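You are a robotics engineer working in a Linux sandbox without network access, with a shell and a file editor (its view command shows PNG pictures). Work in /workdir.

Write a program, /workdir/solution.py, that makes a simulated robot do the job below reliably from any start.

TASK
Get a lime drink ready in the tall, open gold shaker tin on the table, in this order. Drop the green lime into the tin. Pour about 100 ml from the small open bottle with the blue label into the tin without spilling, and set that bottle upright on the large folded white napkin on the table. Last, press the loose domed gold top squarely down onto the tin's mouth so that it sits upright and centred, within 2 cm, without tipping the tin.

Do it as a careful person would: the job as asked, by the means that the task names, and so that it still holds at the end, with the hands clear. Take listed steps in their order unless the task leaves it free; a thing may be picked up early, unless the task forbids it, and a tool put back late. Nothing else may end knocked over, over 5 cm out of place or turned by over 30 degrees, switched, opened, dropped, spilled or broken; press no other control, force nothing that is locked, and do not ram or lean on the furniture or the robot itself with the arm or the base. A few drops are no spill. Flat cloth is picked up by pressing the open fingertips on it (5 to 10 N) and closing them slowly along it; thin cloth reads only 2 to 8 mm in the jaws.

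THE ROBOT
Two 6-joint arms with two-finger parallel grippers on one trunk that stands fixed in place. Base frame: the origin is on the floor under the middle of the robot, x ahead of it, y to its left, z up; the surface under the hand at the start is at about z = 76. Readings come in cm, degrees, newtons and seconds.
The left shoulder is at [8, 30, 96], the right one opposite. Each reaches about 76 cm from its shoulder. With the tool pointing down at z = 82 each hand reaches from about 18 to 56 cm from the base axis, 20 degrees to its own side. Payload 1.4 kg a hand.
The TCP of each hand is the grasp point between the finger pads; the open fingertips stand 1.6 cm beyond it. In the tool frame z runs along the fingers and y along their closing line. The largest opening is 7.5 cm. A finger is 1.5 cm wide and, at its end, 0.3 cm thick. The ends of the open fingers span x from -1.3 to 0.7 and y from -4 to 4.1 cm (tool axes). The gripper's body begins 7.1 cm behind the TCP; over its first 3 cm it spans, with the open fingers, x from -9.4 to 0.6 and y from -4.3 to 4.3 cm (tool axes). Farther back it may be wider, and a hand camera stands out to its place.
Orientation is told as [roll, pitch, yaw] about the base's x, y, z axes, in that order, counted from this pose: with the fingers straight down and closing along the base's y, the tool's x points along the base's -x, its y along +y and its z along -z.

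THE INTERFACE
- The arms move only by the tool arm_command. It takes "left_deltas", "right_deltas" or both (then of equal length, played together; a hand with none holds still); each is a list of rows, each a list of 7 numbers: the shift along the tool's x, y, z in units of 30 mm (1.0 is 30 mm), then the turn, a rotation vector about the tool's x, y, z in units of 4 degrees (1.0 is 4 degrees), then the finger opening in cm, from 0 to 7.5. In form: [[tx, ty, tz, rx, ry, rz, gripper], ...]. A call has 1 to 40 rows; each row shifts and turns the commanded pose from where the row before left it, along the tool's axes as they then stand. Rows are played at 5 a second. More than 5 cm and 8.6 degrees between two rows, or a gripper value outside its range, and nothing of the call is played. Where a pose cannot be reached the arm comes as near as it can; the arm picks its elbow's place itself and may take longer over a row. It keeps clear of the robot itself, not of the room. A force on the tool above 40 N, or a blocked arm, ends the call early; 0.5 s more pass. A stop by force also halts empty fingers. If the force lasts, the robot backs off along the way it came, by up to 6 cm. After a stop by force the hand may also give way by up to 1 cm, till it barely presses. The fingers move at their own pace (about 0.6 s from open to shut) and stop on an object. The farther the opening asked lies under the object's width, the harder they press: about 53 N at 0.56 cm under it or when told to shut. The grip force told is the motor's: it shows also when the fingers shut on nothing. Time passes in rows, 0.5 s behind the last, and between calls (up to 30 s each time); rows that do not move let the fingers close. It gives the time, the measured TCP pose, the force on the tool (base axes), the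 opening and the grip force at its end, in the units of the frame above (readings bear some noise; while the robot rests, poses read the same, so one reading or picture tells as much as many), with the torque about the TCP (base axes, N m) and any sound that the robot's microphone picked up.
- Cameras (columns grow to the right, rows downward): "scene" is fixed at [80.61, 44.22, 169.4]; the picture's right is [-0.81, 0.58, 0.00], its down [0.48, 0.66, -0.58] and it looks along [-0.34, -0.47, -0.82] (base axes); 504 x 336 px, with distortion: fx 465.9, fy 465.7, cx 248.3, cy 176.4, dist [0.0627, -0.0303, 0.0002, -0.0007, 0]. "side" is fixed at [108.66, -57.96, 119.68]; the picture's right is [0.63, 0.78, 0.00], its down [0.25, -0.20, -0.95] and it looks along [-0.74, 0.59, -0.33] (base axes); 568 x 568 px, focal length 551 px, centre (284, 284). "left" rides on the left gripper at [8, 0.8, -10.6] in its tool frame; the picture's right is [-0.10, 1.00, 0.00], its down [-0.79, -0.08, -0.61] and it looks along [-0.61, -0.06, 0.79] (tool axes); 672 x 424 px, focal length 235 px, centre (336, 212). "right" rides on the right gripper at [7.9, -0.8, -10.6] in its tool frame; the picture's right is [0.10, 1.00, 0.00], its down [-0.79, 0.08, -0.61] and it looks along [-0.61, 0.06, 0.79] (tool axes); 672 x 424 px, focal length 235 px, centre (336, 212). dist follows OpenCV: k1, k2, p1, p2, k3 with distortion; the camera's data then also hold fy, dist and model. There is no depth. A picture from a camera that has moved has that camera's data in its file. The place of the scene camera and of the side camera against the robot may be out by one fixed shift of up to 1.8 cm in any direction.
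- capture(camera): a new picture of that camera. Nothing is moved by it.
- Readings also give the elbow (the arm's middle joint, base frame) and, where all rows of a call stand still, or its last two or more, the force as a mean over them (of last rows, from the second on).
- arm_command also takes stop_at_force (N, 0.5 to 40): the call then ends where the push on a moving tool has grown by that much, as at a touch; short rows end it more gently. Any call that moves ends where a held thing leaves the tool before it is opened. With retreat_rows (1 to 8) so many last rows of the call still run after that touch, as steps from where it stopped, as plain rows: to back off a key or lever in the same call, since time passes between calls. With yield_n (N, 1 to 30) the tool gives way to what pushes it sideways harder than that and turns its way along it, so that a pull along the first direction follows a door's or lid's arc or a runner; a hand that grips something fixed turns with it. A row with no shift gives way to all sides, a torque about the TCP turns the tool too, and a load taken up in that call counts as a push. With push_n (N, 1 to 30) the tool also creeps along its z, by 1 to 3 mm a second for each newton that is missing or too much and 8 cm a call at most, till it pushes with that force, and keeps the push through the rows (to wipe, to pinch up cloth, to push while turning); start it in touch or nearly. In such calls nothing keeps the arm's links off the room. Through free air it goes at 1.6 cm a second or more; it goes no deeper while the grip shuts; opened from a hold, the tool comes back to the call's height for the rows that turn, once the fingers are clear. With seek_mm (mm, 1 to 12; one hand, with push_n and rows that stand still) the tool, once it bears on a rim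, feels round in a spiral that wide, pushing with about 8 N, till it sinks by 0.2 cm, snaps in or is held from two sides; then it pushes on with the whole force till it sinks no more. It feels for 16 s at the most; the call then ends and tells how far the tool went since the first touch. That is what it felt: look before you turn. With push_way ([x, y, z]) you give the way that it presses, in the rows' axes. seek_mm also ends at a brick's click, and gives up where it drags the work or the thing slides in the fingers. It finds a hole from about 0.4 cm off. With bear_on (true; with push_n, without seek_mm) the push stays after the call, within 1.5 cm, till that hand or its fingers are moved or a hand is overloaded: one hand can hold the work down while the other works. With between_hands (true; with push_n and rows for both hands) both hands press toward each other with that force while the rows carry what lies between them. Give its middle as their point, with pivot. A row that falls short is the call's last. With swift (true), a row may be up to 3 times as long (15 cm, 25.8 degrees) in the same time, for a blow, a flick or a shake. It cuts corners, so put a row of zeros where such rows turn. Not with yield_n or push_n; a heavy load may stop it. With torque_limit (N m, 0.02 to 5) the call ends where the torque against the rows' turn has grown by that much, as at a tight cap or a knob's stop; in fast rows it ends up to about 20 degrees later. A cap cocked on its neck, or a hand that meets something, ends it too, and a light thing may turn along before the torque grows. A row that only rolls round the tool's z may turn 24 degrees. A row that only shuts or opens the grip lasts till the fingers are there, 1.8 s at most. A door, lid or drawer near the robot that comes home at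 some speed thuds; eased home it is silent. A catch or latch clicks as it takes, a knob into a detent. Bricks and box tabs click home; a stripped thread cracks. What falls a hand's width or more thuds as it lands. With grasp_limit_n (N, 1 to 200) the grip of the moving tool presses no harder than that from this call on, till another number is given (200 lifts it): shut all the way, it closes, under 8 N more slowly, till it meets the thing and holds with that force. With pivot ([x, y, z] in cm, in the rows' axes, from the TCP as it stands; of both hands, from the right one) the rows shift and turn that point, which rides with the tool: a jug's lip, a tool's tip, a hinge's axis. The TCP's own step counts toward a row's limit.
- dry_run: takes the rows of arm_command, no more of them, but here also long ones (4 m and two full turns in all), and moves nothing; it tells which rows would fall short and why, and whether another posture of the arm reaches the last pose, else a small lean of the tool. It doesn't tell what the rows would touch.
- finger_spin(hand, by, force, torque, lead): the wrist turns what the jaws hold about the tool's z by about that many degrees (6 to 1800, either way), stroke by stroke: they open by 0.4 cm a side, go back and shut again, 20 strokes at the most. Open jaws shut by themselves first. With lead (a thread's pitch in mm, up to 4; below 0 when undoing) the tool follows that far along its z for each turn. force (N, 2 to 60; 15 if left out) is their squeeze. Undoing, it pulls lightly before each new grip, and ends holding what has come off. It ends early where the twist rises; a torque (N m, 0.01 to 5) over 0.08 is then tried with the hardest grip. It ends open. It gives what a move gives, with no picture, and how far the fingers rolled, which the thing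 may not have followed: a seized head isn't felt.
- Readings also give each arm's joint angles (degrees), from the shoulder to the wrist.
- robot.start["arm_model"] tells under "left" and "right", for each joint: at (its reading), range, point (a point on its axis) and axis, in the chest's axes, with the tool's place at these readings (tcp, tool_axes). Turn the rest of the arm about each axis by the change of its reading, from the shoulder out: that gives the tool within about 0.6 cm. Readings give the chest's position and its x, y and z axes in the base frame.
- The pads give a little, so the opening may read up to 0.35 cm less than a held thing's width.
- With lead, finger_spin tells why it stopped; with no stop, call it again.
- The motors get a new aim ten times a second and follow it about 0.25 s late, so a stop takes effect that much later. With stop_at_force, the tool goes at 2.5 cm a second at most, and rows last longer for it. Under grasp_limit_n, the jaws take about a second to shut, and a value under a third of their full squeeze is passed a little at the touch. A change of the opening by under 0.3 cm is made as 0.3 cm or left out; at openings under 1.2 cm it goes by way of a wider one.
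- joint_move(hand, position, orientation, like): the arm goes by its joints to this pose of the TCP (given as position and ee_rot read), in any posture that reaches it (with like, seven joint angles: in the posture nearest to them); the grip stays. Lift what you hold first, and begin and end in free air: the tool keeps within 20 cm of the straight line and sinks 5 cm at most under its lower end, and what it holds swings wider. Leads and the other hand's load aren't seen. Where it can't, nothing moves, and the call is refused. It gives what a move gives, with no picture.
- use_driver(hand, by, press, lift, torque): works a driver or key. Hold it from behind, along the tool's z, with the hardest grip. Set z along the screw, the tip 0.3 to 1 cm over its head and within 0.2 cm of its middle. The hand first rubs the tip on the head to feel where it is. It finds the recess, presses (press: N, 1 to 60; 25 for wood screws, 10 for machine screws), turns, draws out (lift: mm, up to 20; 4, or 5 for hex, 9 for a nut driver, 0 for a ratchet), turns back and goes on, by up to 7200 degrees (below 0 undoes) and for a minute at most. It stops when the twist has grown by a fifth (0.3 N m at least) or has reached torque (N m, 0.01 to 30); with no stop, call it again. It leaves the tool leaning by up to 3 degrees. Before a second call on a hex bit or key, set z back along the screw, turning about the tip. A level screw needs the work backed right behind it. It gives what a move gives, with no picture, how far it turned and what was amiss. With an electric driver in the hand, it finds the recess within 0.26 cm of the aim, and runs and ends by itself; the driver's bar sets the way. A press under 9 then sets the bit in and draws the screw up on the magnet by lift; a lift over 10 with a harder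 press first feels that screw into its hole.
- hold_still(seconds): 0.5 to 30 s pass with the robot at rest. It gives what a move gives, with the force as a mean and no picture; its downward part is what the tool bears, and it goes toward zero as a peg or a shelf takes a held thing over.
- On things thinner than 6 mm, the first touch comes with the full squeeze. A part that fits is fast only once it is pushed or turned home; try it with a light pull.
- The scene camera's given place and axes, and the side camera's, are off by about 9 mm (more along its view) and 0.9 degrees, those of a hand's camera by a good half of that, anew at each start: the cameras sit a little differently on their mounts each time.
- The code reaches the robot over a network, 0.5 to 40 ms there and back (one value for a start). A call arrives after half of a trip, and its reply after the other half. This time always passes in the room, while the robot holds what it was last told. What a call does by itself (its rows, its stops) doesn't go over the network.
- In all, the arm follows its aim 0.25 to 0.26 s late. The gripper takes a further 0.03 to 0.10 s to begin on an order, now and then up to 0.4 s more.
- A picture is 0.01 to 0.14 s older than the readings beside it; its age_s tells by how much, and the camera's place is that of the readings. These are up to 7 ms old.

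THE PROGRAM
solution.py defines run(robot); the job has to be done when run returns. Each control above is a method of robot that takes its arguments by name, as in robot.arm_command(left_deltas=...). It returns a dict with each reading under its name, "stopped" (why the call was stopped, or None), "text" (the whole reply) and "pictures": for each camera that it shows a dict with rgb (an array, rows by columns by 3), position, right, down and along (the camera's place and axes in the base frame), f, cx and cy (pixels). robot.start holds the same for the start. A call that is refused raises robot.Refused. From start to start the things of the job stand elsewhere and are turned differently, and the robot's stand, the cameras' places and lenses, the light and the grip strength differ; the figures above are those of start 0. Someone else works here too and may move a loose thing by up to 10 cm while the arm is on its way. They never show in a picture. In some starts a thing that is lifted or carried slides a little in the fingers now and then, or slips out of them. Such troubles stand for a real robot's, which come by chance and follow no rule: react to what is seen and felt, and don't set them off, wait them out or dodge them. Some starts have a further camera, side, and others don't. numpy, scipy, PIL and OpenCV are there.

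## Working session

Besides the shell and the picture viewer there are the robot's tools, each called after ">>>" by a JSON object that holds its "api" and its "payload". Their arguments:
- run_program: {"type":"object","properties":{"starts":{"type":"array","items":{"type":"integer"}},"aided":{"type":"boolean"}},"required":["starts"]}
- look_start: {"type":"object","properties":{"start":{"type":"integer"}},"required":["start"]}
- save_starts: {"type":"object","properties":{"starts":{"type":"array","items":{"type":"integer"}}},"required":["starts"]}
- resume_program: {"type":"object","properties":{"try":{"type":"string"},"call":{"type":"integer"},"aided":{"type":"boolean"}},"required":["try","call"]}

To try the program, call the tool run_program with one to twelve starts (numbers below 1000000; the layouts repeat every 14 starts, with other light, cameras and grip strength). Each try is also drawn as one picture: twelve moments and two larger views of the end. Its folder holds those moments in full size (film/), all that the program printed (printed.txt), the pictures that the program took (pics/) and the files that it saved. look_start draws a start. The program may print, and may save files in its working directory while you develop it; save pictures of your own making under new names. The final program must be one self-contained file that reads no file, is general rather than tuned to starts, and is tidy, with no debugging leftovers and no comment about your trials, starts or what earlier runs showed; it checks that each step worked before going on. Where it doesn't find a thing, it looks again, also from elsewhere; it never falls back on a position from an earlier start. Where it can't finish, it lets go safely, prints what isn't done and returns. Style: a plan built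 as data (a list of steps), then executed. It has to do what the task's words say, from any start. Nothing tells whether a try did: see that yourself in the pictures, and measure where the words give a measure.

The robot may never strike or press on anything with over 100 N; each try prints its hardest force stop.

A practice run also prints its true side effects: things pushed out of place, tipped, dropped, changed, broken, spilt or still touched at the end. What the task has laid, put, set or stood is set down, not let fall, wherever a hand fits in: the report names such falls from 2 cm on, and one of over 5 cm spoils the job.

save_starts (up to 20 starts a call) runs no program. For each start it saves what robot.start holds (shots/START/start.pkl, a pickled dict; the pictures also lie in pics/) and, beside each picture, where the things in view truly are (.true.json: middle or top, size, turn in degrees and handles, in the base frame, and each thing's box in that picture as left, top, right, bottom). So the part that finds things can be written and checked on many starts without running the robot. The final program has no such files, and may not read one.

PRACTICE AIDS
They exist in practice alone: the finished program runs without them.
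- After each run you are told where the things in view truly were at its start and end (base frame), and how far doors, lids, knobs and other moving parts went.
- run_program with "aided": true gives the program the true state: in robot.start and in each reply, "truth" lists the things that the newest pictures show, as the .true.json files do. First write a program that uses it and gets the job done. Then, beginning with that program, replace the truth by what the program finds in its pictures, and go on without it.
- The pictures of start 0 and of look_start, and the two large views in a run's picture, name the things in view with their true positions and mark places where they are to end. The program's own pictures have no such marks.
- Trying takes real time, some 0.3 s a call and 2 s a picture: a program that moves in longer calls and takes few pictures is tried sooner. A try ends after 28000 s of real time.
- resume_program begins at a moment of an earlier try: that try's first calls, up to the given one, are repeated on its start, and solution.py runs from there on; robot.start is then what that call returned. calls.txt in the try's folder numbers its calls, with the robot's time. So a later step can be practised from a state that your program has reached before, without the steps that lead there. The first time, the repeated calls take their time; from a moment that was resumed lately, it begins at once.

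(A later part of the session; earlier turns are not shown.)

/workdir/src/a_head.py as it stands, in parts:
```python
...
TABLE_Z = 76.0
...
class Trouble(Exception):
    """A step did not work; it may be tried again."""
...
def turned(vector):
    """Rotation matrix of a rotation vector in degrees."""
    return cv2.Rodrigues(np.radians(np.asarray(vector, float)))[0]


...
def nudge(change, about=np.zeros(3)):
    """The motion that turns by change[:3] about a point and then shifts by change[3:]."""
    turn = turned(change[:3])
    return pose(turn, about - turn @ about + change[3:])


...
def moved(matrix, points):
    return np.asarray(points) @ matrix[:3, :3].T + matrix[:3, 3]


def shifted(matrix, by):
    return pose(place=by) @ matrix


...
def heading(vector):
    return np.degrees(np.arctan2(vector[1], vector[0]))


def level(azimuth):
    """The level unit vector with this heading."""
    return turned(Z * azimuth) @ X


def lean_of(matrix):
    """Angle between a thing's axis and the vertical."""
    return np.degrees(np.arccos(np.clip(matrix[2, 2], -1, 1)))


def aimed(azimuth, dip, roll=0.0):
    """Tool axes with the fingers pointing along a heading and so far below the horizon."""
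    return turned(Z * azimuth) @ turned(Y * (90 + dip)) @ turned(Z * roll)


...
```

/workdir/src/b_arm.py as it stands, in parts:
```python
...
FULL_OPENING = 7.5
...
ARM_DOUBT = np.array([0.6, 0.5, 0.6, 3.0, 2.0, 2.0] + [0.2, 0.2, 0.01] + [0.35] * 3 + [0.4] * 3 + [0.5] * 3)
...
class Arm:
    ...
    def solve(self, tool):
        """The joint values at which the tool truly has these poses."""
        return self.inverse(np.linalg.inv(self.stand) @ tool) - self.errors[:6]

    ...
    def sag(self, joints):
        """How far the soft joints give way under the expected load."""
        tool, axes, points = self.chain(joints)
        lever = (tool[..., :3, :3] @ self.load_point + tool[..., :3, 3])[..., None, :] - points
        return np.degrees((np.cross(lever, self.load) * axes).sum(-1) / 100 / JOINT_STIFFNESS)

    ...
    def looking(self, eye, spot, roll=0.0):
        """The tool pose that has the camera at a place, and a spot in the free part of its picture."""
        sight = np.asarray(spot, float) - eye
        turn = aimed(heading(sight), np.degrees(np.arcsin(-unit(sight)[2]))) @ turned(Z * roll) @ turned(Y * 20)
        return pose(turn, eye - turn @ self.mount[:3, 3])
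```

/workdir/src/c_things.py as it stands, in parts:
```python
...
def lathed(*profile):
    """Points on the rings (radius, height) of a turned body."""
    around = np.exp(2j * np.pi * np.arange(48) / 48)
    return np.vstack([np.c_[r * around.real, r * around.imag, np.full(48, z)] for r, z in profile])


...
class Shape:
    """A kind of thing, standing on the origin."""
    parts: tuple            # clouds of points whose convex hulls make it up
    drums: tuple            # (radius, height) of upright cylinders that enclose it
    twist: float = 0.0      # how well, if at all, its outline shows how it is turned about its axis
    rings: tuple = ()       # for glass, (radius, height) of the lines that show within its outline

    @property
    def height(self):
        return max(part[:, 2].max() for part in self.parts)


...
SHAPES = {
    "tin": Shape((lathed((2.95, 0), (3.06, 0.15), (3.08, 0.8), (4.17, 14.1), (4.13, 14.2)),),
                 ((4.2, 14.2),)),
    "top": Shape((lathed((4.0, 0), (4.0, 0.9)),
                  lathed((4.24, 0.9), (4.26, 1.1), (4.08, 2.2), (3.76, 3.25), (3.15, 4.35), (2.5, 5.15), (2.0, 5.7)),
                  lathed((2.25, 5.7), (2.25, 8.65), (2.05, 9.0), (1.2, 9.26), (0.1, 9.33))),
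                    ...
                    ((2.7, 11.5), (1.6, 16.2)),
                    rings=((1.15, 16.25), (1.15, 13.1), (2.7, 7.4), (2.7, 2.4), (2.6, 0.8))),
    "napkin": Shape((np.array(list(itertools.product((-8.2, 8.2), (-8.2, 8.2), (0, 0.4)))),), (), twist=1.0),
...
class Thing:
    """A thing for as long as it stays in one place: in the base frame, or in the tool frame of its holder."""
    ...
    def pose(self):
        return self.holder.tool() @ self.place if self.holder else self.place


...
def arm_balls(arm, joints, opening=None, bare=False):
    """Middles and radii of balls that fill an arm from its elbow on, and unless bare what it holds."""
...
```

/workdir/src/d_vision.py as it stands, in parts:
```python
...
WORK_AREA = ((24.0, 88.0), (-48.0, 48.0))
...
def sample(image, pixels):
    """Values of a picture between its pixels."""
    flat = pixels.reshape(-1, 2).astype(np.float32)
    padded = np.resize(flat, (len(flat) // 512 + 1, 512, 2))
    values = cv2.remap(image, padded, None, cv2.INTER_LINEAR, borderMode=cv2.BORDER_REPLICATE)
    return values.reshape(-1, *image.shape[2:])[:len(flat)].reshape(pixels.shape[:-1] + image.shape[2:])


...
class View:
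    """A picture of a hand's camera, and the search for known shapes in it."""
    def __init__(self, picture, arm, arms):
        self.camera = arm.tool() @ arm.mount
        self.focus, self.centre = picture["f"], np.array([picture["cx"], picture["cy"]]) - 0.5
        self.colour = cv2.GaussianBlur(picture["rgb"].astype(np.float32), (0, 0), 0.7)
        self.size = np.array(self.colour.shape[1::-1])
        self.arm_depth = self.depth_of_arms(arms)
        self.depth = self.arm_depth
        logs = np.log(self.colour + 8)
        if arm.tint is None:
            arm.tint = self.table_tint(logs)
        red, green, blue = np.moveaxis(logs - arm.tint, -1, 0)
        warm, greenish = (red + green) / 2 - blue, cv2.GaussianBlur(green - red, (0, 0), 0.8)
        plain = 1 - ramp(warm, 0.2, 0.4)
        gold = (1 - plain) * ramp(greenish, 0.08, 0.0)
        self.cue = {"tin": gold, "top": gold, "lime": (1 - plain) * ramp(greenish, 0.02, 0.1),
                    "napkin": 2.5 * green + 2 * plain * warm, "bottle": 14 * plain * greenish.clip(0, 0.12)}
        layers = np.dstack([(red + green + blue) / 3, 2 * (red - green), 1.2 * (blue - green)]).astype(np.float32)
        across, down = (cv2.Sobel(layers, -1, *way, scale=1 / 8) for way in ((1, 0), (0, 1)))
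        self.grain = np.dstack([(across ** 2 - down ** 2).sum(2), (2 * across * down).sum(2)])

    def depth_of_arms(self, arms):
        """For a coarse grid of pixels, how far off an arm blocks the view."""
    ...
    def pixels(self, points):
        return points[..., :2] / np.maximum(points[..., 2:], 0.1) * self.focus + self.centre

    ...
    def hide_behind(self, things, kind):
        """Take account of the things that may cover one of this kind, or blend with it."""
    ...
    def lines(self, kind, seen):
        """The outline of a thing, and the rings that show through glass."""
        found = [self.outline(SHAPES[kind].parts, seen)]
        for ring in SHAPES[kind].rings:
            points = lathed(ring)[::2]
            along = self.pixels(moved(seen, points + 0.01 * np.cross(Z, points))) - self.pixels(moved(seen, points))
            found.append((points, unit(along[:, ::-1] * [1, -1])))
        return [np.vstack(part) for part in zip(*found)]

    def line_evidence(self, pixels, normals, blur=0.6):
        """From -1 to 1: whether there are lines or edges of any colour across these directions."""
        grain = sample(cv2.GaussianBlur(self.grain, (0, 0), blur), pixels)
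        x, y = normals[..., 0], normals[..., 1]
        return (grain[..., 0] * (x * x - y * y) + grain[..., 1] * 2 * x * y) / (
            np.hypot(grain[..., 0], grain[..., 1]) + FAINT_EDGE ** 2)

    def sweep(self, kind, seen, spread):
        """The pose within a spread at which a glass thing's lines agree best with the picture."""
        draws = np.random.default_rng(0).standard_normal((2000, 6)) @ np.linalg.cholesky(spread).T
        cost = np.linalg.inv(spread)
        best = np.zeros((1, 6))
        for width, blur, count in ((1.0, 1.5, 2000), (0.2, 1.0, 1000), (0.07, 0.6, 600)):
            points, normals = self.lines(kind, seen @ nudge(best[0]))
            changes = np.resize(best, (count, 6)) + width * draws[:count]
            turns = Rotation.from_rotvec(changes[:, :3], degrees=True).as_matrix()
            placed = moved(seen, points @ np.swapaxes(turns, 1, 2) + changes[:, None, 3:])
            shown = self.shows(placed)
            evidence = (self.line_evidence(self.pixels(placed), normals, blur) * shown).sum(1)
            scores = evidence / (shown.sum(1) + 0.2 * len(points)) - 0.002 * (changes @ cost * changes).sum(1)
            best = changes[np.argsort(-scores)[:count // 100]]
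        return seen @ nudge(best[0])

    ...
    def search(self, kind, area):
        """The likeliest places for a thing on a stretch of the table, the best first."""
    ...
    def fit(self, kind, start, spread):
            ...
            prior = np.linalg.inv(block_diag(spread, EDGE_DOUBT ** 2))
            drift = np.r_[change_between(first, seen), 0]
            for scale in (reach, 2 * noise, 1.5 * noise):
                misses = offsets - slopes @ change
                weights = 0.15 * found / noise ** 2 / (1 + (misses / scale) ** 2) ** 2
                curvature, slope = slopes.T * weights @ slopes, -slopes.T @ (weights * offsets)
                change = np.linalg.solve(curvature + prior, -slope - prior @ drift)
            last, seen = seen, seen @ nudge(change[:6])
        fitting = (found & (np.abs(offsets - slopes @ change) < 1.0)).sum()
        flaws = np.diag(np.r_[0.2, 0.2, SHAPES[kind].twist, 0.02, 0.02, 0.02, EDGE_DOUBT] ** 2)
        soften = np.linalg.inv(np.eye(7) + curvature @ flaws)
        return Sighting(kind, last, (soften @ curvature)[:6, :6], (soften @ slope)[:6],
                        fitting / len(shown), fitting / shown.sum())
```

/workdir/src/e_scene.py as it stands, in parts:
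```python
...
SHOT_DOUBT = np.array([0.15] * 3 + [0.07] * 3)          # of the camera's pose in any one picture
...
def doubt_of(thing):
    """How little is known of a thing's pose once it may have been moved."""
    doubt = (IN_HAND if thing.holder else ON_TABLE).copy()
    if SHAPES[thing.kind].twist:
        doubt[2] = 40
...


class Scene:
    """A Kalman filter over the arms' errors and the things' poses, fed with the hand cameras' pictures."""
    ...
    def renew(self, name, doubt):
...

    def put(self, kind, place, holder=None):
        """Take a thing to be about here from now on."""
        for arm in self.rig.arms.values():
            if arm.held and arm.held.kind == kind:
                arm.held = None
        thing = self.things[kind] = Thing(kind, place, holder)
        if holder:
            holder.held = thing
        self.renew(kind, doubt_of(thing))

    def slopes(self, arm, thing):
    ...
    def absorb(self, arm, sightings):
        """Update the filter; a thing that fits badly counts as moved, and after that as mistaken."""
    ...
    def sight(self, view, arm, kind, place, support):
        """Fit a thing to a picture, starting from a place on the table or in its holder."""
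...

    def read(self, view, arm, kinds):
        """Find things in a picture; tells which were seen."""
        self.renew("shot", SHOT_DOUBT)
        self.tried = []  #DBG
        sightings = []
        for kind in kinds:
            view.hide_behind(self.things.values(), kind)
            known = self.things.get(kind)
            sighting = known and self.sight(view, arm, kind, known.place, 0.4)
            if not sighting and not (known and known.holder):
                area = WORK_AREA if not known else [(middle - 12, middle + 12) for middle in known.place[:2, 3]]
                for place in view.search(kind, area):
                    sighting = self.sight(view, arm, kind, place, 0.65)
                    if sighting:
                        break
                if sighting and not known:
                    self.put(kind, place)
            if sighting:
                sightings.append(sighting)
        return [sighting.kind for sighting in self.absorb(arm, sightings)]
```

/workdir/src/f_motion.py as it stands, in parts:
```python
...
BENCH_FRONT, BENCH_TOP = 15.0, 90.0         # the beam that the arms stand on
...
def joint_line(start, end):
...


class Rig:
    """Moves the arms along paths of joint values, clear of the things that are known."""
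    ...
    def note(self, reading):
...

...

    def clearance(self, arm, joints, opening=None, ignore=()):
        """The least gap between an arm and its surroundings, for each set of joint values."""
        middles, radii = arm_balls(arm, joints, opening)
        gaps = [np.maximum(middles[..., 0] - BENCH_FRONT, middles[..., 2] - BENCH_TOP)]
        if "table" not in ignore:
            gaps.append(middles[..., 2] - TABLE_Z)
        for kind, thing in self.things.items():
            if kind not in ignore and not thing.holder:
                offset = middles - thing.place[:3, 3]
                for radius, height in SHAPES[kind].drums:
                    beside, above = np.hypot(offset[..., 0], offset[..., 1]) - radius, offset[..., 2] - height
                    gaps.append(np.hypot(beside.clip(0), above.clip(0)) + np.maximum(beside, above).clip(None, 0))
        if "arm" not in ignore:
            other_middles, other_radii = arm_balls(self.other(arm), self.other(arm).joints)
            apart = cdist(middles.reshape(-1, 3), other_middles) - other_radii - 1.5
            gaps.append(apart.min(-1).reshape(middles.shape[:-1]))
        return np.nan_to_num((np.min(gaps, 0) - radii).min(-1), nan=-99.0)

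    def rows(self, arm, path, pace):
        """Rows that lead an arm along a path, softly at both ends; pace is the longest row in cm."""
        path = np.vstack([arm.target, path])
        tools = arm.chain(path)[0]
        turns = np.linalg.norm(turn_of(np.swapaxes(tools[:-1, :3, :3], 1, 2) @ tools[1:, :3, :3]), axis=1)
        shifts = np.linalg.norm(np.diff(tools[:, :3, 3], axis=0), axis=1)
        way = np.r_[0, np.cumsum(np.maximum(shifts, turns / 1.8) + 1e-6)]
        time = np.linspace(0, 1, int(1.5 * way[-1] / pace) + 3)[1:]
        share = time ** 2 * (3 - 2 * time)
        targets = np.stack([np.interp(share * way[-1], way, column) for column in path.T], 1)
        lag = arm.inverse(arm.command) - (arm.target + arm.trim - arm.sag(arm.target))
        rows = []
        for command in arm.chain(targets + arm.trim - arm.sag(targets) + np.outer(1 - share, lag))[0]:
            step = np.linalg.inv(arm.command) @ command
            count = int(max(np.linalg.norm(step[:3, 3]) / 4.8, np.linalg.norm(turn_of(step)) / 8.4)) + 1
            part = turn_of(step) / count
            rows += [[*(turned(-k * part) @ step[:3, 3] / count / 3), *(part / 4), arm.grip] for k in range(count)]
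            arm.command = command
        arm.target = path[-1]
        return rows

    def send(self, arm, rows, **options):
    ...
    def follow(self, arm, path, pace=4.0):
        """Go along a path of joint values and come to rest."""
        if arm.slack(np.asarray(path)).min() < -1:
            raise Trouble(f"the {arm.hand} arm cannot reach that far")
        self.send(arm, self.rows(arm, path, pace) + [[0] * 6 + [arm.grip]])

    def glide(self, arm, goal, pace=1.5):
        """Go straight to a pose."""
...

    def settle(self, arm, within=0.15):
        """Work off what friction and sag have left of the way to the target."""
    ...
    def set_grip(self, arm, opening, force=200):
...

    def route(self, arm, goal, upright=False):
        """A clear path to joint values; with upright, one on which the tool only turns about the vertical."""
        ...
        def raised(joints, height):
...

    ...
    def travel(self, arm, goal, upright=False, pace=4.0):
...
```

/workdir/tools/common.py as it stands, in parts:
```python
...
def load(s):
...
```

```bash
cd /workdir && python3 - <<'E'
s=open('src/c_things.py').read()
s=s.replace("rings=((1.15, 16.25), (1.15, 13.1), (2.7, 7.4), (2.7, 2.4), (2.6, 0.8))","rings=((1.15, 16.25, 2), (1.15, 13.1, 2), (2.7, 7.4, 3), (2.7, 2.4, 4), (2.6, 0.8, 3))")
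s=s.replace("# for glass, (radius, height) of the lines that show within its outline","# for glass, (radius, height, faintness) of the lines that show within its outline")
open('src/c_things.py','w').write(s)
s=open('src/d_vision.py').read()
s=s.replace('''        for ring in SHAPES[kind].rings:
            points = lathed(ring)[::2]''','''        for radius, height, faintness in SHAPES[kind].rings:
            points = lathed((radius, height))[::faintness]''')
s=s.replace('''        self.grain = np.dstack([(across ** 2 - down ** 2).sum(2), (2 * across * down).sum(2)])
''','''        grain = np.dstack([(across ** 2 - down ** 2).sum(2), (2 * across * down).sum(2)])
        self.grain = [cv2.GaussianBlur(grain, (0, 0), blur) for blur in (0.6, 1.0, 1.5)]
''')
s=s.replace("def line_evidence(self, pixels, normals, blur=0.6):","def line_evidence(self, pixels, normals, blur=0):").replace("grain = sample(cv2.GaussianBlur(self.grain, (0, 0), blur), pixels)","grain = sample(self.grain[blur], pixels)")
s=s.replace('''        for width, blur, count in ((1.0, 1.5, 2000), (0.2, 1.0, 1000), (0.07, 0.6, 600)):
            points, normals = self.lines(kind, seen @ nudge(best[0]))
            changes = np.resize(best, (count, 6)) + width * draws[:count]
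''','''        for width, blur, count in ((1.0, 2, 2000), (0.25, 1, 1000), (0.1, 0, 600)):
            points, normals = self.lines(kind, seen @ nudge(best[0]))
            changes = np.resize(best, (count, 6)) + width * draws[:count] * np.linspace(0.1, 1.2, count)[:, None]
''')
s=s.replace('''            scores = evidence / (shown.sum(1) + 0.2 * len(points)) - 0.002 * (changes @ cost * changes).sum(1)
''','''            oddness = (changes @ cost * changes).sum(1)
            scores = evidence / (shown.sum(1) + 0.2 * len(points)) - 0.002 * oddness - 0.02 * np.minimum(oddness / 2, 1)
''')
s=s.replace('''        fitting = (found & (np.abs(offsets - slopes @ change) < 1.0)).sum()
''','''        fitting = (found & (np.abs(offsets - slopes @ change) < max(1.0, 0.09 * self.focus / placed[:, 2].mean()))).sum()
        if SHAPES[kind].rings:
            fitting = 1.45 * self.line_evidence(self.pixels(placed), normals).sum()
''')
open('src/d_vision.py','w').write(s)

s=open('src/e_scene.py').read()
s=s[:s.index("    def read(self")]+'''    def find(self, view, arm, kind):
        """Look for a thing where it was, and if it is not there, all around."""
        view.hide_behind(self.things.values(), kind)
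        known = self.things.get(kind)
        sighting = known and self.sight(view, arm, kind, known.place, 0.4)
        if sighting and sighting.match > 0.7 or known and known.holder:
            return sighting
        area = [(middle - 12, middle + 12) for middle in known.place[:2, 3]] if known else WORK_AREA
        for place in view.search(kind, area):
            other = self.sight(view, arm, kind, place, 0.65)
            if other and (not sighting or other.support > sighting.support + 0.05):
                sighting = other
                if not known:
                    self.put(kind, place)
        return sighting

    def look(self, arm, kinds):
        """Take a picture with an arm's camera and learn from it; tells which things it showed."""
        view = View(self.rig.robot.capture(camera=arm.hand)["pictures"][arm.hand], arm, self.rig.arms.values())
        self.tried = []  #DBG
        self.loosen(arm.hand, 0.02 * ARM_DOUBT)
        seen = []
        for glass in (False, True):
            self.renew("shot", SHOT_DOUBT)
            sightings = [self.find(view, arm, kind) for kind in kinds if bool(SHAPES[kind].rings) == glass]
            seen += [sighting.kind for sighting in self.absorb(arm, [s for s in sightings if s])]
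            view.camera = arm.tool() @ arm.mount
        DEBUG.look(self, view, arm, seen)  #DBG
        return seen
'''
s=s.replace('''    def put(self, kind, place, holder=None):
        """Take a thing to be about here from now on."""
        for arm in self.rig.arms.values():
            if arm.held and arm.held.kind == kind:
                arm.held = None
        thing = self.things[kind] = Thing(kind, place, holder)
        if holder:
            holder.held = thing
        self.renew(kind, doubt_of(thing))
''','''    def loosen(self, name, doubt):
        self.spread[self.slots[name], self.slots[name]] += np.diag(np.asarray(doubt) ** 2)

    def forget(self, kind):
        thing = self.things.pop(kind, None)
        if thing and thing.holder:
            thing.holder.held, thing.holder.load = None, np.zeros(3)

    def put(self, kind, place, holder=None, doubt=None):
        """Take a thing to be about here from now on."""
        self.forget(kind)
        thing = self.things[kind] = Thing(kind, place, holder)
        if holder:
            holder.held = thing
        self.renew(kind, doubt_of(thing) if doubt is None else np.asarray(doubt))
''')
open('src/e_scene.py','w').write(s)

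s=open('src/f_motion.py').read()
a=s.index("    def clearance("); b=s.index("    def rows(")
s=s[:a]+'''    def gap(self, points, ignore=()):
        """How far points are from the bench, the table and the things that stand on it."""
        gaps = [np.maximum(points[..., 0] - BENCH_FRONT, points[..., 2] - BENCH_TOP)]
        if "table" not in ignore:
            gaps.append(points[..., 2] - TABLE_Z)
        for kind, thing in self.things.items():
            if kind not in ignore and not thing.holder:
                offset = points - thing.place[:3, 3]
                for radius, height in SHAPES[kind].drums:
                    beside, above = np.hypot(offset[..., 0], offset[..., 1]) - radius, offset[..., 2] - height
                    gaps.append(np.hypot(beside.clip(0), above.clip(0)) + np.maximum(beside, above).clip(None, 0))
        return np.min(gaps, 0)

    def clearance(self, arm, joints, ignore=(), opening=None):
        """The least gap between an arm and its surroundings, for each set of joint values."""
        middles, radii = arm_balls(arm, joints, opening, bare="load" in ignore)
        gaps = self.gap(middles, ignore)
        if "arm" not in ignore:
            other_middles, other_radii = arm_balls(self.other(arm), self.other(arm).joints)
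            apart = cdist(middles.reshape(-1, 3), other_middles) - other_radii - 1.5
            gaps = np.minimum(gaps, apart.min(-1).reshape(gaps.shape))
        return np.nan_to_num((gaps - radii).min(-1), nan=-99.0)

    def rate(self, arm, tools, ignore=(), opening=None):
        """How easily an arm passes through each of several series of poses; minus infinity if it cannot."""
        joints = arm.solve(np.asarray(tools))
        slack, gap = arm.slack(joints).min(-1), self.clearance(arm, joints, ignore, opening).min(-1)
        ease = np.minimum(gap, 3) + 0.1 * np.minimum(slack, 15) - 0.01 * np.abs(joints[..., 4]).mean(-1)
        return np.where((slack > 2.5) & (gap > 0.6), ease, -np.inf)

'''+s[b:]
s=s.replace('''        self.send(arm, self.rows(arm, path, pace) + [[0] * 6 + [arm.grip]])
''','''        self.send(arm, self.rows(arm, path, pace) + [[0] * 6 + [arm.grip]])
        DEBUG.move(self, arm, path)  #DBG
''')
open('src/f_motion.py','w').write(s)
E
cat > src/g_skills.py <<'E'
# ---------------------------------------------------------------------------------------------- handling

@dataclass(frozen=True)
class Grasp:
    height: float           # of the grasp point over the thing's foot
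    dips: tuple             # how far below the horizon the fingers may point, the best first
    widths: tuple           # the least and greatest opening that mean that it is held
    force: float
    weight: float           # N, roughly
    hand: str               # the hand that is tried first


GRASPS = {
    "lime": Grasp(2.5, (70, 80, 60, 50, 42), (3.8, 6.2), 18, 0.6, "left"),
    "bottle": Grasp(8.4, (20,), (4.7, 5.8), 200, 3.0, "right"),
    "top": Grasp(7.6, (60, 50, 40, 32, 25), (3.9, 4.9), 200, 0.7, "left"),
}
# Where the right camera goes, what it looks at and how it is rolled; the left one mirrors it.
LOOKOUTS = [((30, -38, 110), (58, -8, 78), 30), ((24, -16, 108), (62, -12, 78), -30),
            ((34, -18, 112), (66, -14, 78), 30), ((24, -40, 104), (44, -16, 78), 0),
            ((20, -12, 108), (42, -22, 78), 0), ((38, -42, 104), (58, -14, 78), 0)]
JUST_GRIPPED = (0.7, 1.2, 0.7, 0.3, 0.08, 0.3)
LOAD_DOUBT = np.r_[0.05, 0.1, 0.1, 0.25, 0.1, 0.1, np.zeros(12)]        # per newton that a hand takes up


def headings(arm, spot, most=80, step=10):
    """Headings from which a hand might come at a spot."""
    return heading(spot - arm.foot) + np.arange(-most, most + 1, step)


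def carrying(place, spot, azimuth):
    """The tool pose that has a held thing upright on a spot, with the fingers pointing along a heading."""
    inverse = np.linalg.inv(place)
    forward = inverse[:3, 2] - inverse[:3, 0] * inverse[2, 2] / min(inverse[2, 0], -0.05) * (inverse[2, 2] < -0.9)
    return pose(turned(Z * (azimuth - heading(forward))), spot) @ inverse


def backed(tool, back, up=0.0):
    """A tool pose drawn back along the fingers, and raised."""
    return shifted(tool, Z * up - tool[:3, 2] * back)


class Hands:
    """Finding, taking and setting down things."""

    def __init__(self, robot):
        self.rig = Rig(robot)
        self.scene = Scene(self.rig)
        self.arms, self.things = list(self.rig.arms.values()), self.rig.things
        self.wanted = list(SHAPES)          # the things that should be in sight
        self.taken_from = {}

    def spot(self, kind):
        return self.things[kind].pose()[:3, 3]

    def look(self, arm):
        return self.scene.look(arm, self.wanted)

    def park(self, arm):
        if not arm.held and np.abs(arm.target - arm.home).max() > 1:
            self.rig.travel(arm, arm.home)

    def unfold(self):
        """Straight up from the start pose, for nothing is known yet of what stands near."""
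        for arm in self.arms:
            self.rig.glide(arm, shifted(arm.tool(), Z * 11.5), pace=4)
            self.rig.follow(arm, joint_line(arm.target, arm.home))

    def survey(self, kinds, least=0):
        """Look over the table from one place after another till these things are found."""
        for number, lookout in enumerate([None] + LOOKOUTS):
            for arm in [arm for arm in self.arms if not arm.held]:
                if number > least and all(kind in self.things for kind in kinds):
                    return
                joints = arm.home
                if lookout:
                    eye, spot = np.array(lookout[:2]) * [1, arm.inward, 1]
                    joints = arm.solve(arm.looking(eye, spot, lookout[2] * arm.inward))
                if self.rig.route(arm, joints) is not None:
                    self.rig.travel(arm, joints)
                    self.look(arm)
                    self.park(arm)
        missing = [kind for kind in kinds if kind not in self.things]
        if missing:
            raise Trouble(f"the {' and the '.join(missing)} cannot be found")

    def viewpoints(self, arm, kind, elevations=(40, 30, 50), distance=27.0, azimuth=None):
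        """Joint values from which an arm's camera sees a thing freely, the best first."""
        height = SHAPES[kind].height
        middle = moved(self.things[kind].pose(), Z * height / 2)
        azimuth = heading(middle - arm.foot) if azimuth is None else azimuth
        tools, costs = [], []
        for course, (rank, elevation), more in itertools.product(headings(arm, middle, 70), enumerate(elevations), (0, 6, 12)):
            eye = middle - aimed(course, elevation)[:, 2] * (distance + more)
            marks = middle + np.outer((-1, 1, 0, 0), np.cross(Z, level(course)) * 3) + np.outer((0, 0, -0.4, 0.5), Z * height)
            blocked = self.rig.gap(np.linspace(eye, marks, 16), (kind, "table")).min(0) < 0
            tools.append([arm.looking(eye, middle)])
            costs.append(1.5 * blocked.sum() + 0.3 * rank + 0.1 * more + 0.03 * abs((course - azimuth + 180) % 360 - 180))
        scores = self.rig.rate(arm, tools) - costs
        joints = arm.solve(np.array(tools)[:, 0])
        scores[self.rig.clearance(arm, joints) < 3] = -np.inf
        return [joints[k] for k in np.argsort(-scores) if np.isfinite(scores[k])]

    def inspect(self, arm, kind, **how):
        """Go and look at a thing; tells whether it was seen."""
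        tried = []
        for joints in self.viewpoints(arm, kind, **how):
            if len(tried) < 2 and all(np.abs(joints - other).max() > 25 for other in tried):
                if self.rig.route(arm, joints) is not None:
                    tried.append(joints)
                    self.rig.travel(arm, joints)
                    if kind in self.look(arm):
                        return True
        return False

    def locate(self, kind, arm):
        """Make sure where a thing is now, if possible with this arm's camera."""
        if kind not in self.things:
            self.survey([kind])
        if not self.inspect(arm, kind):
            self.scene.forget(kind)
            self.survey([kind])

    def grasp_pose(self, kind, azimuth, dip):
        return pose(aimed(azimuth, dip), self.spot(kind) + Z * GRASPS[kind].height)

    def approach(self, kind, grasp, distance):
        """The pose from which the open fingers go the last stretch to a grasp."""
        if kind == "bottle":
            return shifted(grasp, distance * (0.12 * Z - level(heading(grasp[:3, 2]))))
        return backed(grasp, distance)

    def choose_grasp(self, kind, onward):
        """The arm, heading and dip for a grasp; onward rates what the arm could then do with the thing."""
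        options = []
        for arm, (rank, dip) in itertools.product(self.arms, enumerate(GRASPS[kind].dips)):
            azimuths = headings(arm, self.spot(kind), 100, 5)
            grasps = [self.grasp_pose(kind, azimuth, dip) for azimuth in azimuths]
            series = [[self.approach(kind, grasp, 8), self.approach(kind, grasp, 4), grasp, backed(grasp, 0, 5),
                       backed(grasp, 0, 10)] for grasp in grasps]
            scores = self.rig.rate(arm, series, (kind, "table", "arm"), FULL_OPENING) - 0.15 * rank
            scores += onward(arm, np.linalg.inv(grasps[0]) @ self.things[kind].place) + 1.5 * (arm.hand == GRASPS[kind].hand)
            if SHAPES[kind].twist:
                scores -= np.sin(np.radians(azimuths - heading(self.things[kind].place[:3, 0]))) ** 2
            options.append((scores.max(), arm, azimuths[scores.argmax()], dip))
        score, *choice = max(options, key=lambda option: option[0])
        if not np.isfinite(score):
            raise Trouble(f"the {kind} cannot be gripped where it stands")
        return choice

    def reach_for(self, kind, onward):
        """Bring the open fingers round a thing, looking on the way; None if it was not where it had been."""
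        arm, azimuth, dip = self.choose_grasp(kind, onward)
        DEBUG.say("grasp", kind, arm.hand, round(azimuth), dip)  #DBG
        self.park(self.rig.other(arm))
        expected = self.spot(kind).copy()

        def in_place(seen):
            if not seen:
                self.locate(kind, arm)
            return seen and np.linalg.norm(self.spot(kind) - expected) < 1.5

        for side in (-30, 30) if kind == "bottle" else (0,):
            if not in_place(self.inspect(arm, kind, azimuth=azimuth + side)):
                return None
        standoff = arm.solve(self.approach(kind, self.grasp_pose(kind, azimuth, dip), 8))
        self.rig.travel(arm, standoff)
        for distance in (3.5, 0):
            self.scene.loosen(kind, [0, 0, 0, 0.15, 0.15, 0])
            seen = kind in self.look(arm)
            if not seen or np.linalg.norm(self.spot(kind) - expected) > 1.5:
                self.rig.glide(arm, arm.tool(standoff))
                in_place(seen)
                return None
            self.rig.glide(arm, self.approach(kind, self.grasp_pose(kind, azimuth, dip), distance))
        self.rig.settle(arm)
        return arm

    def check_hold(self, arm):
        kind = arm.held.kind
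        least, most = GRASPS[kind].widths
        if not least < arm.opening < most:
            self.scene.forget(kind)
            raise Trouble(f"the {kind} is not in the fingers")

    def hold(self, kind, onward):
        """The arm that holds a thing, which is picked up if need be."""
        if kind in self.things and self.things[kind].holder:
            return self.things[kind].holder
        if kind not in self.things:
            self.survey([kind])
        for _ in range(4):
            arm = self.reach_for(kind, onward)
            if arm:
                break
        else:
            raise Trouble(f"the {kind} does not stay where it is seen")
        grasp, standing = GRASPS[kind], self.things[kind].place
        self.taken_from[kind] = standing[:3, 3]
        DEBUG.look_only(self, arm)  #DBG
        self.rig.set_grip(arm, 0.0, grasp.force)
        place = np.linalg.inv(arm.tool()) @ standing
        DEBUG.say("gripped", kind, arm.opening, "off centre", moved(place, Z * grasp.height))  #DBG
        place = shifted(place, -Y * moved(place, Z * grasp.height)[1])
        self.scene.put(kind, place, arm, np.add(JUST_GRIPPED, [0, 0, SHAPES[kind].twist, 0, 0, 0]))
        self.check_hold(arm)
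        arm.load, arm.load_point = -Z * grasp.weight, moved(place, Z * 0.4 * SHAPES[kind].height)
        self.scene.loosen(arm.hand, LOAD_DOUBT * grasp.weight)
        self.rig.glide(arm, backed(arm.tool(arm.target), 0, 1), pace=0.5)
        self.rig.glide(arm, backed(arm.tool(arm.target), 0, 9))
        self.check_hold(arm)
        self.look(arm)
        return arm

    def best_placing(self, arm, place, spots, ignore, back=7):
        """The ease, spot and heading with which an arm can best put down what it holds so; early spots are better."""
        options = list(itertools.product(range(len(spots)), headings(arm, spots[0], 70, 5)))
        tools = [carrying(place, spots[number], azimuth) for number, azimuth in options]
        series = [[backed(tool, 0, 6), backed(tool, 0, 3), tool, backed(tool, back / 2, 0.5), backed(tool, back, 1)]
                  for tool in tools]
        scores = self.rig.rate(arm, series, ignore + ("table", "load", "arm"), FULL_OPENING)
        scores -= [0.25 * number for number, _ in options]
        number, azimuth = options[scores.argmax()]
        return scores.max(), spots[number], azimuth

    def let_go(self, arm):
        """Hand the weight over to what the thing stands on, open the fingers and draw them back."""
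        kind = arm.held.kind
        arm.load = np.zeros(3)
        self.rig.follow(arm, [arm.target] * 2, pace=0.02)
        arm.target, arm.trim = arm.joints, np.zeros(6)
        self.rig.follow(arm, [arm.target])
        standing = arm.held.pose()
        DEBUG.say("let go", kind, standing[:3, 3], round(lean_of(standing), 1))  #DBG
        self.rig.set_grip(arm, arm.opening + 0.6)
        self.rig.set_grip(arm, FULL_OPENING)
        self.scene.put(kind, pose(place=standing[:3, 3]), doubt=(0.3, 0.3, 0.3, 0.4, 0.4, 0.4))
        self.scene.loosen(arm.hand, LOAD_DOUBT * GRASPS[kind].weight)
        self.rig.glide(arm, self.approach(kind, arm.tool(arm.target), 7))

    def set_down(self, arm, spot, azimuth):
        """Stand what an arm holds upright on a spot."""
        def above(height):
            return carrying(arm.held.place, spot + Z * height, azimuth)

        self.rig.travel(arm, arm.solve(above(6)), upright=True, pace=2.5)
        self.check_hold(arm)
        self.look(arm)
        self.rig.glide(arm, above(2))
        self.rig.settle(arm, 0.25)
        self.look(arm)
        self.rig.glide(arm, above(0.2), pace=0.4)
        self.let_go(arm)
E
cat > src/h_job.py <<'E'
# ---------------------------------------------------------------------------------------------- the job

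NAPKIN_THICKNESS = 0.5
RIM = SHAPES["tin"].height
PLUG = 0.9                  # how far the top goes into the tin
MOUTH = np.array([0, 0, SHAPES["bottle"].height])


class Bartender(Hands):
    """The steps of the job."""

    def get_ready(self):
        self.unfold()
        self.survey(list(SHAPES), least=2)

    def dropping(self, arm, place):
        """The ease and the tool pose with which an arm best holds the lime over the tin's mouth."""
        middle = moved(place, Z * SHAPES["lime"].height / 2)
        over = self.spot("tin") + Z * (RIM + 2.2)
        turns = [aimed(azimuth, dip) for dip in (65, 55, 45, 35, 25) for azimuth in headings(arm, over, 60)]
        tools = [pose(turn, over - turn @ middle) for turn in turns]
        series = [[backed(tool, 0, 6), backed(tool, 0, 0.8)] for tool in tools]
        scores = self.rig.rate(arm, series, ("load", "arm", "lime"), 6.0) - 0.5 * np.array(turns)[:, 2, 2]
        return scores.max(), tools[scores.argmax()]

    def drop_lime(self):
        arm = self.hold("lime", lambda arm, place: self.dropping(arm, place)[0])
        self.locate("tin", self.rig.other(arm))
        self.park(self.rig.other(arm))
        for _ in range(3):
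            ease, tool = self.dropping(arm, arm.held.place)
            if not np.isfinite(ease):
                raise Trouble("the tin's mouth is out of reach")
            expected = self.spot("tin").copy()
            self.rig.travel(arm, arm.solve(backed(tool, 0, 6)))
            self.check_hold(arm)
            if "tin" in self.look(arm) and np.linalg.norm(self.spot("tin") - expected) < 1.5:
                break
        else:
            raise Trouble("the tin does not stay where it is seen")
        middle = moved(tool @ arm.held.place, Z * SHAPES["lime"].height / 2)
        self.rig.glide(arm, shifted(tool, (self.spot("tin") - middle) * [1, 1, 0]))
        self.rig.settle(arm, 0.25)
        self.check_hold(arm)
        DEBUG.look_only(self, arm)  #DBG
        self.rig.set_grip(arm, min(arm.opening + 1.8, FULL_OPENING))
        DEBUG.say(self.rig.reading["text"][-200:])  #DBG
        self.scene.forget("lime")
        self.rig.glide(arm, backed(arm.tool(arm.target), 0, 6))
        self.rig.set_grip(arm, FULL_OPENING)
        self.park(arm)
        if any("lime" in self.look(arm) for arm in self.arms):
            raise Trouble("the lime lies beside the tin")
        self.wanted.remove("lime")

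    def napkin_spots(self, arm):
        middle = self.spot("napkin") + Z * NAPKIN_THICKNESS
        return [middle - level(heading(middle - arm.foot)) * short for short in (1.2, 2.4, 3.6, 4.6)]

    def hold_bottle(self):
        return self.hold("bottle", lambda arm, place: self.best_placing(arm, place, self.napkin_spots(arm), ("bottle",))[0])

    def tilted(self, place, stance, tilt):
        """The tool pose that has the bottle's lip over the tin at a tilt; the less the tilt, the farther off."""
        azimuth, course, height = stance
        ahead, away = level(course), np.clip((62 - tilt) / 62, 0, 1)
        lip = self.spot("tin") + Z * (RIM + height + 7 * away) - ahead * (1.0 + 9 * away ** 2)
        upright = carrying(place, -MOUTH - 1.1 * ahead, azimuth)
        return pose(turned(np.cross(Z, ahead) * tilt), lip) @ upright

    def choose_stance(self, arm, place):
        """The hand's heading, the heading of the tilt, and the lip's height over the tin."""
        stances = [(azimuth, azimuth + side * across, height) for azimuth in headings(arm, self.spot("tin"), 60)
                   for side in (1, -1) for across in (90, 78, 66) for height in (4, 5, 6, 7, 8)]
        series = [[self.tilted(place, stance, tilt) for tilt in (0, 20, 40, 60, 75, 90, 104)] for stance in stances]
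        scores = self.rig.rate(arm, series, ("arm", "load")) - 0.6 * np.array(stances)[:, 2]
        scores += [0.5 * np.sign(course - azimuth) * arm.inward for azimuth, course, _ in stances]
        if not np.isfinite(scores.max()):
            raise Trouble("there is no room to pour")
        return stances[scores.argmax()]

    def weigh(self, arm):
        """The weight that an arm bears, from how far its joints sag between moves to and fro."""
        middle, readings = arm.target, []
        for side in (1, -1) * 4:
            self.rig.follow(arm, [middle + side * np.array([0, 1.5, -2.0, 1.5, 0, 0])], pace=0.4)
            per_newton = arm.sag(arm.joints) / np.linalg.norm(arm.load)
            readings.append(np.r_[((arm.joints - arm.inverse(arm.command)) / per_newton)[1:4], self.rig.reading[arm.hand + "_ft_force"], self.rig.reading[arm.hand + "_wrist_torque"]])
        self.rig.follow(arm, [middle])
        readings = np.array(readings)
        DEBUG.say("weigh", readings[1::2].mean(0), readings[2::2].mean(0), (readings[1::2].mean(0) + readings[2::2].mean(0)) / 2)
        DEBUG.data.append(("weigh", readings))
        return (readings[1::2, 2].mean() + readings[2::2, 2].mean()) / 2

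    def pour(self, amount):
        arm = self.hold_bottle()
        watcher = self.rig.other(arm)
        self.locate("tin", watcher)
        self.park(watcher)
        stance = self.choose_stance(arm, arm.held.place)
        DEBUG.say("stance", np.array(stance), heading(self.spot("tin") - arm.foot))
        self.rig.travel(arm, arm.solve(self.tilted(arm.held.place, stance, 0)), upright=True, pace=2.5)
        self.look(arm)
        self.inspect(watcher, "bottle", elevations=(15, 25), distance=26)
        for most in (0, 78, 82, 85, 88, 91, 95):
            if most:
                self.rig.follow(arm, arm.solve(np.array([self.tilted(arm.held.place, stance, t) for t in range(0, 63, 2)])), pace=3)
                self.rig.settle(arm, 0.25)
                self.look(arm); self.look(watcher)
                self.rig.follow(arm, arm.solve(np.array([self.tilted(arm.held.place, stance, t) for t in range(62, most + 1)])), pace=0.7)
                t0 = self.rig.reading["time_s"]
                self.rig.note(self.rig.robot.hold_still(seconds=6))
                DEBUG.say("tilt", most, lean_of(arm.held.pose()), DEBUG.truth(self, "bottle"))
                self.look(arm); self.look(watcher)
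                DEBUG.say("tilt", most, lean_of(arm.held.pose()), self.rig.reading["time_s"] - t0)
                self.rig.follow(arm, arm.solve(np.array([self.tilted(arm.held.place, stance, t) for t in range(most, -1, -1)])), pace=3)
            arm.load = -Z * self.weigh(arm)
            self.rig.settle(arm, 0.25)
            DEBUG.tag = "level"
            self.look(arm); self.look(watcher)
            DEBUG.tag = ""
        self.park(watcher)

    def set_bottle_down(self):
        arm = self.hold_bottle()
        if "napkin" not in self.look(arm):
            self.locate("napkin", self.rig.other(arm))
        self.park(self.rig.other(arm))
        ease, spot, azimuth = self.best_placing(arm, arm.held.place, self.napkin_spots(arm), ())
        if not np.isfinite(ease):
            raise Trouble("the napkin is out of reach")
        self.set_down(arm, spot, azimuth)
        self.look(arm)
        self.park(arm)

    def seat(self):
        return self.spot("tin") + Z * (RIM - PLUG)

    def put_top_on(self):
        arm = self.hold("top", lambda arm, place: self.best_placing(arm, place, [self.seat()], ("top",))[0])
        watcher = self.rig.other(arm)
        self.locate("tin", watcher)
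        self.park(watcher)
        ease, _, azimuth = self.best_placing(arm, arm.held.place, [self.seat()], ())
        if not np.isfinite(ease):
            raise Trouble("the tin's mouth is out of reach")

        def above(height):
            return carrying(arm.held.place, self.seat() + Z * height, azimuth)

        self.rig.travel(arm, arm.solve(above(6)), upright=True)
        self.look(arm)
        self.inspect(watcher, "top", elevations=(10, 20), distance=26)
        for height in (3, 1.8):
            self.rig.glide(arm, above(height))
            self.rig.settle(arm, 0.1)
            self.look(arm)
            self.look(watcher)
            DEBUG.say("top over tin", arm.held.pose()[:3, 3] - self.seat(), lean_of(arm.held.pose()), DEBUG.truth(self, "top"), DEBUG.truth(self, "tin"))
        for height in (1.3, 0.8, 0.3, 0):
            self.rig.glide(arm, above(height), pace=0.3)
            DEBUG.say("top over tin", height, arm.held.pose()[:3, 3] - self.seat(), lean_of(arm.held.pose()), DEBUG.truth(self, "top"), DEBUG.truth(self, "tin"))
        for force in (2, 4, 8, 12, 0):
            arm.load, arm.load_point = Z * force, moved(arm.held.place, Z * 0)
            self.rig.follow(arm, [arm.target])
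            DEBUG.say("top pressed", force, arm.held.pose()[:3, 3] - self.seat(), lean_of(arm.held.pose()), DEBUG.truth(self, "top"), DEBUG.truth(self, "tin"), self.rig.reading["text"][-60:] if "sound" in self.rig.reading["text"] else "")
        self.let_go(arm)
        DEBUG.look_only(self, watcher)
        DEBUG.say(DEBUG.truth(self, "top"), DEBUG.truth(self, "tin"))

    def clear_hands(self):
        for arm in self.arms:
            self.park(arm)


def run(robot):
    job = Bartender(robot)
    DEBUG.begin(job)  #DBG
    try:
        for step in (job.get_ready, job.drop_lime, lambda: job.pour(100), job.set_bottle_down, job.put_top_on, job.clear_hands):
            step()
    finally:
        DEBUG.end()  #DBG
E
cat > dev/dbg.py <<'E'
NAME={'tin':'cocktail shaker','top':'shaker top','lime':'lime','napkin':'folded napkin','bottle':'soda water bottle'}
np.set_printoptions(precision=2, suppress=True, linewidth=250)
def true_things(truth):
    o={}
    for k,nm in NAME.items():
        for t in truth or []:
            if t['name']==nm: o[k]=Thing(k,pose(turned(Z*t['yaw']),[*t['centre'][:2],76.]))
    return o
def overlay(view,rgb,things):
    im=np.ascontiguousarray(rgb[:,:,::-1]).astype(np.uint8)
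    for t in things:
        seen=np.linalg.inv(view.camera)@t.pose(); P,n=view.lines(t.kind,seen)
        for u in view.pixels(moved(seen,P)).clip(-999,999): cv2.circle(im,tuple(np.round(u).astype(int).tolist()),0,(0,0,255),-1)
    return im
class Debug:
    def __init__(s): s.data=[]; s.n=0; s.tag=''; s.job=None; s.last=None; s.quiet=False
    def begin(s,job):
        s.job=job; rig=job.rig; robot=rig.robot
        class Spy:
            start=robot.start
            def __getattr__(_,name):
                def call(**kw):
                    r=getattr(robot,name)(**kw)
                    if name=='capture': s.last=r
                    extra=[l for l in r['text'].splitlines() if 'sound' in l or 'heard' in l or 'stopped' in l or 'microph' in l]
                    if extra: s.say('!!',extra)
                    return r
                return call
        rig.robot=Spy()
    def say(s,*a):
        if s.job: print('[%5.1f]'%s.job.rig.reading['time_s'],*a)
    def move(s,rig,arm,path):
        s.data.append(('move',arm.hand,np.array(path)[-6:],arm.joints,arm.inverse(arm.command),arm.load.copy(),arm.sag(arm.joints)))
        if np.abs(arm.joints-arm.target).max()>2.5: s.say('LAG',arm.hand,arm.joints-arm.target)
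    def truth(s,job,kind):
        for t in job.rig.reading.get('truth') or []:
            if t['name']==NAME[kind]: return (t['centre'],t['tilt'],t['foot_top_z'])
    def record(s,scene,arm):
        rig=scene.rig
        s.data.append(('look',dict(n=s.n,hand=arm.hand,tag=s.tag,pic=dict(s.last['pictures'][arm.hand]),truth=s.last.get('truth'),joints={h:a.joints for h,a in rig.arms.items()},opening={h:a.opening for h,a in rig.arms.items()},errors={h:a.errors for h,a in rig.arms.items()},things={k:(t.place,t.holder and t.holder.hand) for k,t in scene.things.items()},spread=scene.spread.copy(),time=rig.reading['time_s'])))
    def look(s,scene,view,arm,seen):
        if not s.job: return
        s.n+=1; s.record(scene,arm); tr={t['name']:t for t in s.last.get('truth') or []}; txt=[]
        for k,t in scene.things.items():
            if k in seen:
                T=t.pose(); c=moved(T,Z*SHAPES[k].height/2)
                txt.append(k[:3]+(str(np.round(c-tr[NAME[k]]['centre'],1)) if NAME[k] in tr else str(np.round(c,1)))+('/%.0f:%s'%(lean_of(T),tr[NAME[k]]['tilt'] if NAME[k] in tr else '') if t.holder else ''))
        s.say('look',s.n,arm.hand[0],' '.join(txt),'|',' '.join('%s %.2f/%.2f'%(x.kind[:3],x.support,x.match) for x in scene.tried if x and (x.kind not in seen or x.match<0.75)))
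        cv2.imwrite('v%03d.jpg'%s.n,overlay(view,s.last['pictures'][arm.hand]['rgb'],scene.things.values()),[1,92])
    def look_only(s,job,arm):
        pic=job.rig.robot.capture(camera=arm.hand)['pictures'][arm.hand]; s.n+=1; s.record(job.scene,arm)
        cv2.imwrite('v%03d.jpg'%s.n,overlay(View(pic,arm,job.arms),pic['rgb'],job.things.values()),[1,92])
    def end(s):
        pickle.dump(dict(start={k:v for k,v in s.job.rig.robot.start.items()},data=s.data),open('log.pkl','wb'))
DEBUG=Debug()
E
python3 tools/build.py dev/dbg.py && python3 -c "import solution"
```

```text
solution.py 1370 lines
```

>>> {"api": "run_program", "payload": {"starts": [22], "aided": true}}

```text
start 22: the program crashed; ended at 75 s after 42 calls; force stops 0; side effects: lime is still touched; picture: runs/009_start22/film.png
truly, at the start (base frame, cm): lime middle [42.8, 4.9, 78.3], turned 28.0 degrees; cocktail shaker middle [52.0, 5.0, 83.1], turned -90.0 degrees; soda water bottle middle [42.1, -16.6, 84.1], turned 48.0 degrees; folded napkin middle [70.5, -3.1, 76.3], turned -164.0 degrees; shaker top middle [53.4, 26.3, 80.6], turned -127.0 degrees; dip dish middle [67.0, -31.0, 78.0], turned -90.0 degrees; record brush middle [69.0, 35.0, 77.1], turned -98.0 degrees; tumbler middle [68.0, -46.0, 80.6], turned -90.0 degrees; coaster middle [69.0, 49.0, 76.3], turned -80.0 degrees; wine glass middle [81.0, -41.0, 86.2], turned -90.0 degrees; coaster middle [69.0, 61.0, 76.3], turned -90.0 degrees
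truly, at the end (base frame, cm): lime middle [52.1, 5.0, 99.1], turned -4.0 degrees; cocktail shaker middle [52.0, 5.0, 83.1], turned -90.0 degrees; soda water bottle middle [42.1, -16.6, 84.1], turned 48.0 degrees; folded napkin middle [70.5, -3.1, 76.3], turned -164.0 degrees; shaker top middle [53.4, 26.3, 80.6], turned -127.0 degrees; screw cap middle [81.2, 2.4, 97.5], turned 90.0 degrees; screw cap middle [80.3, 2.4, 112.7], turned 90.0 degrees; screw cap middle [82.1, -5.3, 90.0], turned 90.0 degrees; foil capsule middle [83.4, -5.3, 105.1], turned 90.0 degrees; foil capsule middle [81.9, -12.9, 97.9], turned 90.0 degrees; screw cap middle [81.2, -12.9, 112.7], turned 90.0 degrees; screw cap middle [81.2, -5.3, 120.2], turned 90.0 degrees; record brush middle [69.0, 35.0, 77.1], turned -98.0 degrees; booklet middle [91.6, 12.8, 85.5], turned 0.0 degrees; wine list middle [92.4, 11.3, 85.5], its own corners [[83.3, 11.4, 76.4], [101.5, 11.4, 76.4], [101.5, 11.6, 94.6], [83.3, 11.7, 94.6]], 4% lying open; booklet middle [92.2, 14.2, 85.5], turned 0.0 degrees
truly, parts that move: middle table drawer slides from 0 (shut) to 330 (open) mm: 0 at the start, 0 to 0 on the way, 0 at the end
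| tin 0.16/0.16 tin 0.33/0.73 top 0.17/0.38 top 0.25/0.25 nap 0.44/0.98 nap 0.29/0.43 nap 0.10/0.29 bot 0.64/0.64 bot 0.64/0.64 bot 0.23/0.58
    moved lime 18.1 6.1
[ 14.0] look 2 r tin[-0.5  0.3 -0. ] top[-0.8  0.4  0.1] lim[-0.5  0.4 -0. ] nap[-0.5  0.3 -0.1] bot[-0.1  0.2 -0. ] | nap 0.37/0.37
[ 18.0] look 3 l tin[-0.5  0.2 -0. ] top[-0.7  0.3  0.1] lim[-0.5  0.3  0. ] nap[-0.4  0.2 -0.1] | bot 0.51/0.51 bot 0.50/0.50 bot 0.51/0.51 bot 0.36/0.36
[ 23.4] look 4 r tin[-0.5  0.1 -0. ] top[-0.6  0.2  0.1] lim[-0.5  0.2 -0. ] nap[-0.5  0.  -0.1] bot[-0.4  0.  -0. ] | top 0.43/0.74
[ 28.4] look 5 l tin[-0.5  0.1 -0. ] top[-0.5  0.2  0.1] lim[-0.5  0.2  0. ] | nap 0.36/0.82 nap 0.26/0.74 nap 0.13/0.22 bot 0.58/0.58 bot 0.58/0.58 bot 0.55/0.55 bot 0.55/0.55
[ 33.9] look 6 r tin[-0.5  0.1 -0. ] top[-0.5  0.2  0.1] lim[-0.5  0.2  0. ] nap[-0.5  0.1 -0.1] bot[-0.4  0.  -0. ] | 
[ 36.4] grasp lime left 6 42
[ 39.6] look 7 l tin[-0.  0. -0.] top[-0.   0.1  0.1] lim[-0.   0.2  0. ] bot[-0.1 -0.1  0. ] | nap 0.20/0.71 nap 0.17/0.53 nap 0.23/0.50 nap 0.16/0.40 bot 0.74/0.74
[ 42.0] look 8 l tin[-0.1  0.1 -0. ] top[-0.1  0.1  0.1] lim[-0.1  0.2  0. ] nap[-0.  -0.  -0.1] bot[-0.1 -0.   0. ] | top 0.73/0.73
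[ 44.5] look 9 l tin[-0.1  0.1 -0. ] top[-0.1  0.1  0.1] lim[-0.4  0.2  0. ] | tin 0.48/0.69 tin 0.48/0.69 tin 0.23/0.36 top 0.71/0.71 lim 0.69/0.69 lim 0.71/0.71 lim 0.69/0.69 lim 0.71/0.71 nap 0.28/1.00 nap 0.22/0.44 nap 0.16/0.28 bot 0.31/0.98 bot 0.21/0.48 bot 0.27/0.85
[ 52.2] gripped lime 4.57 off centre [ 0.14  0.15 -0.02]
[ 56.9] look 11 l tin[-0.2  0.2 -0. ] top[-0.2  0.2  0.1] nap[-0.1  0.1 -0.1] lim[-0.   0.2 -0.4]/0:1 | lim 0.57/0.64
    moved lime 22.9 10.0
[ 61.3] look 12 r tin[-0.   0.1 -0. ] nap[ 0.1  0.1 -0.1] lim[-0.1  0.1 -0. ]/8:1 | top 0.22/0.75 bot 0.37/1.30
[ 71.1] look 13 l lim[ 0.1  0.4 -0.2]/28:17 | tin 0.20/0.71 bot 0.08/0.24
[ 72.8] look 14 l lim[ 0.   0.3 -0.2]/30:17 | tin 0.22/0.81 bot 0.11/0.27
[ 74.6] look 15 l lim[ 0.   0.3 -0.2]/31:17 | tin 0.23/0.82 bot 0.12/0.33
Traceback (most recent call last):
  File "solution.py", line 1311, in run
    step()
    ~~~~^^
  File "solution.py", line 1170, in drop_lime
    raise Trouble("the tin does not stay where it is seen")
<run_path>.Trouble: the tin does not stay where it is seen
```

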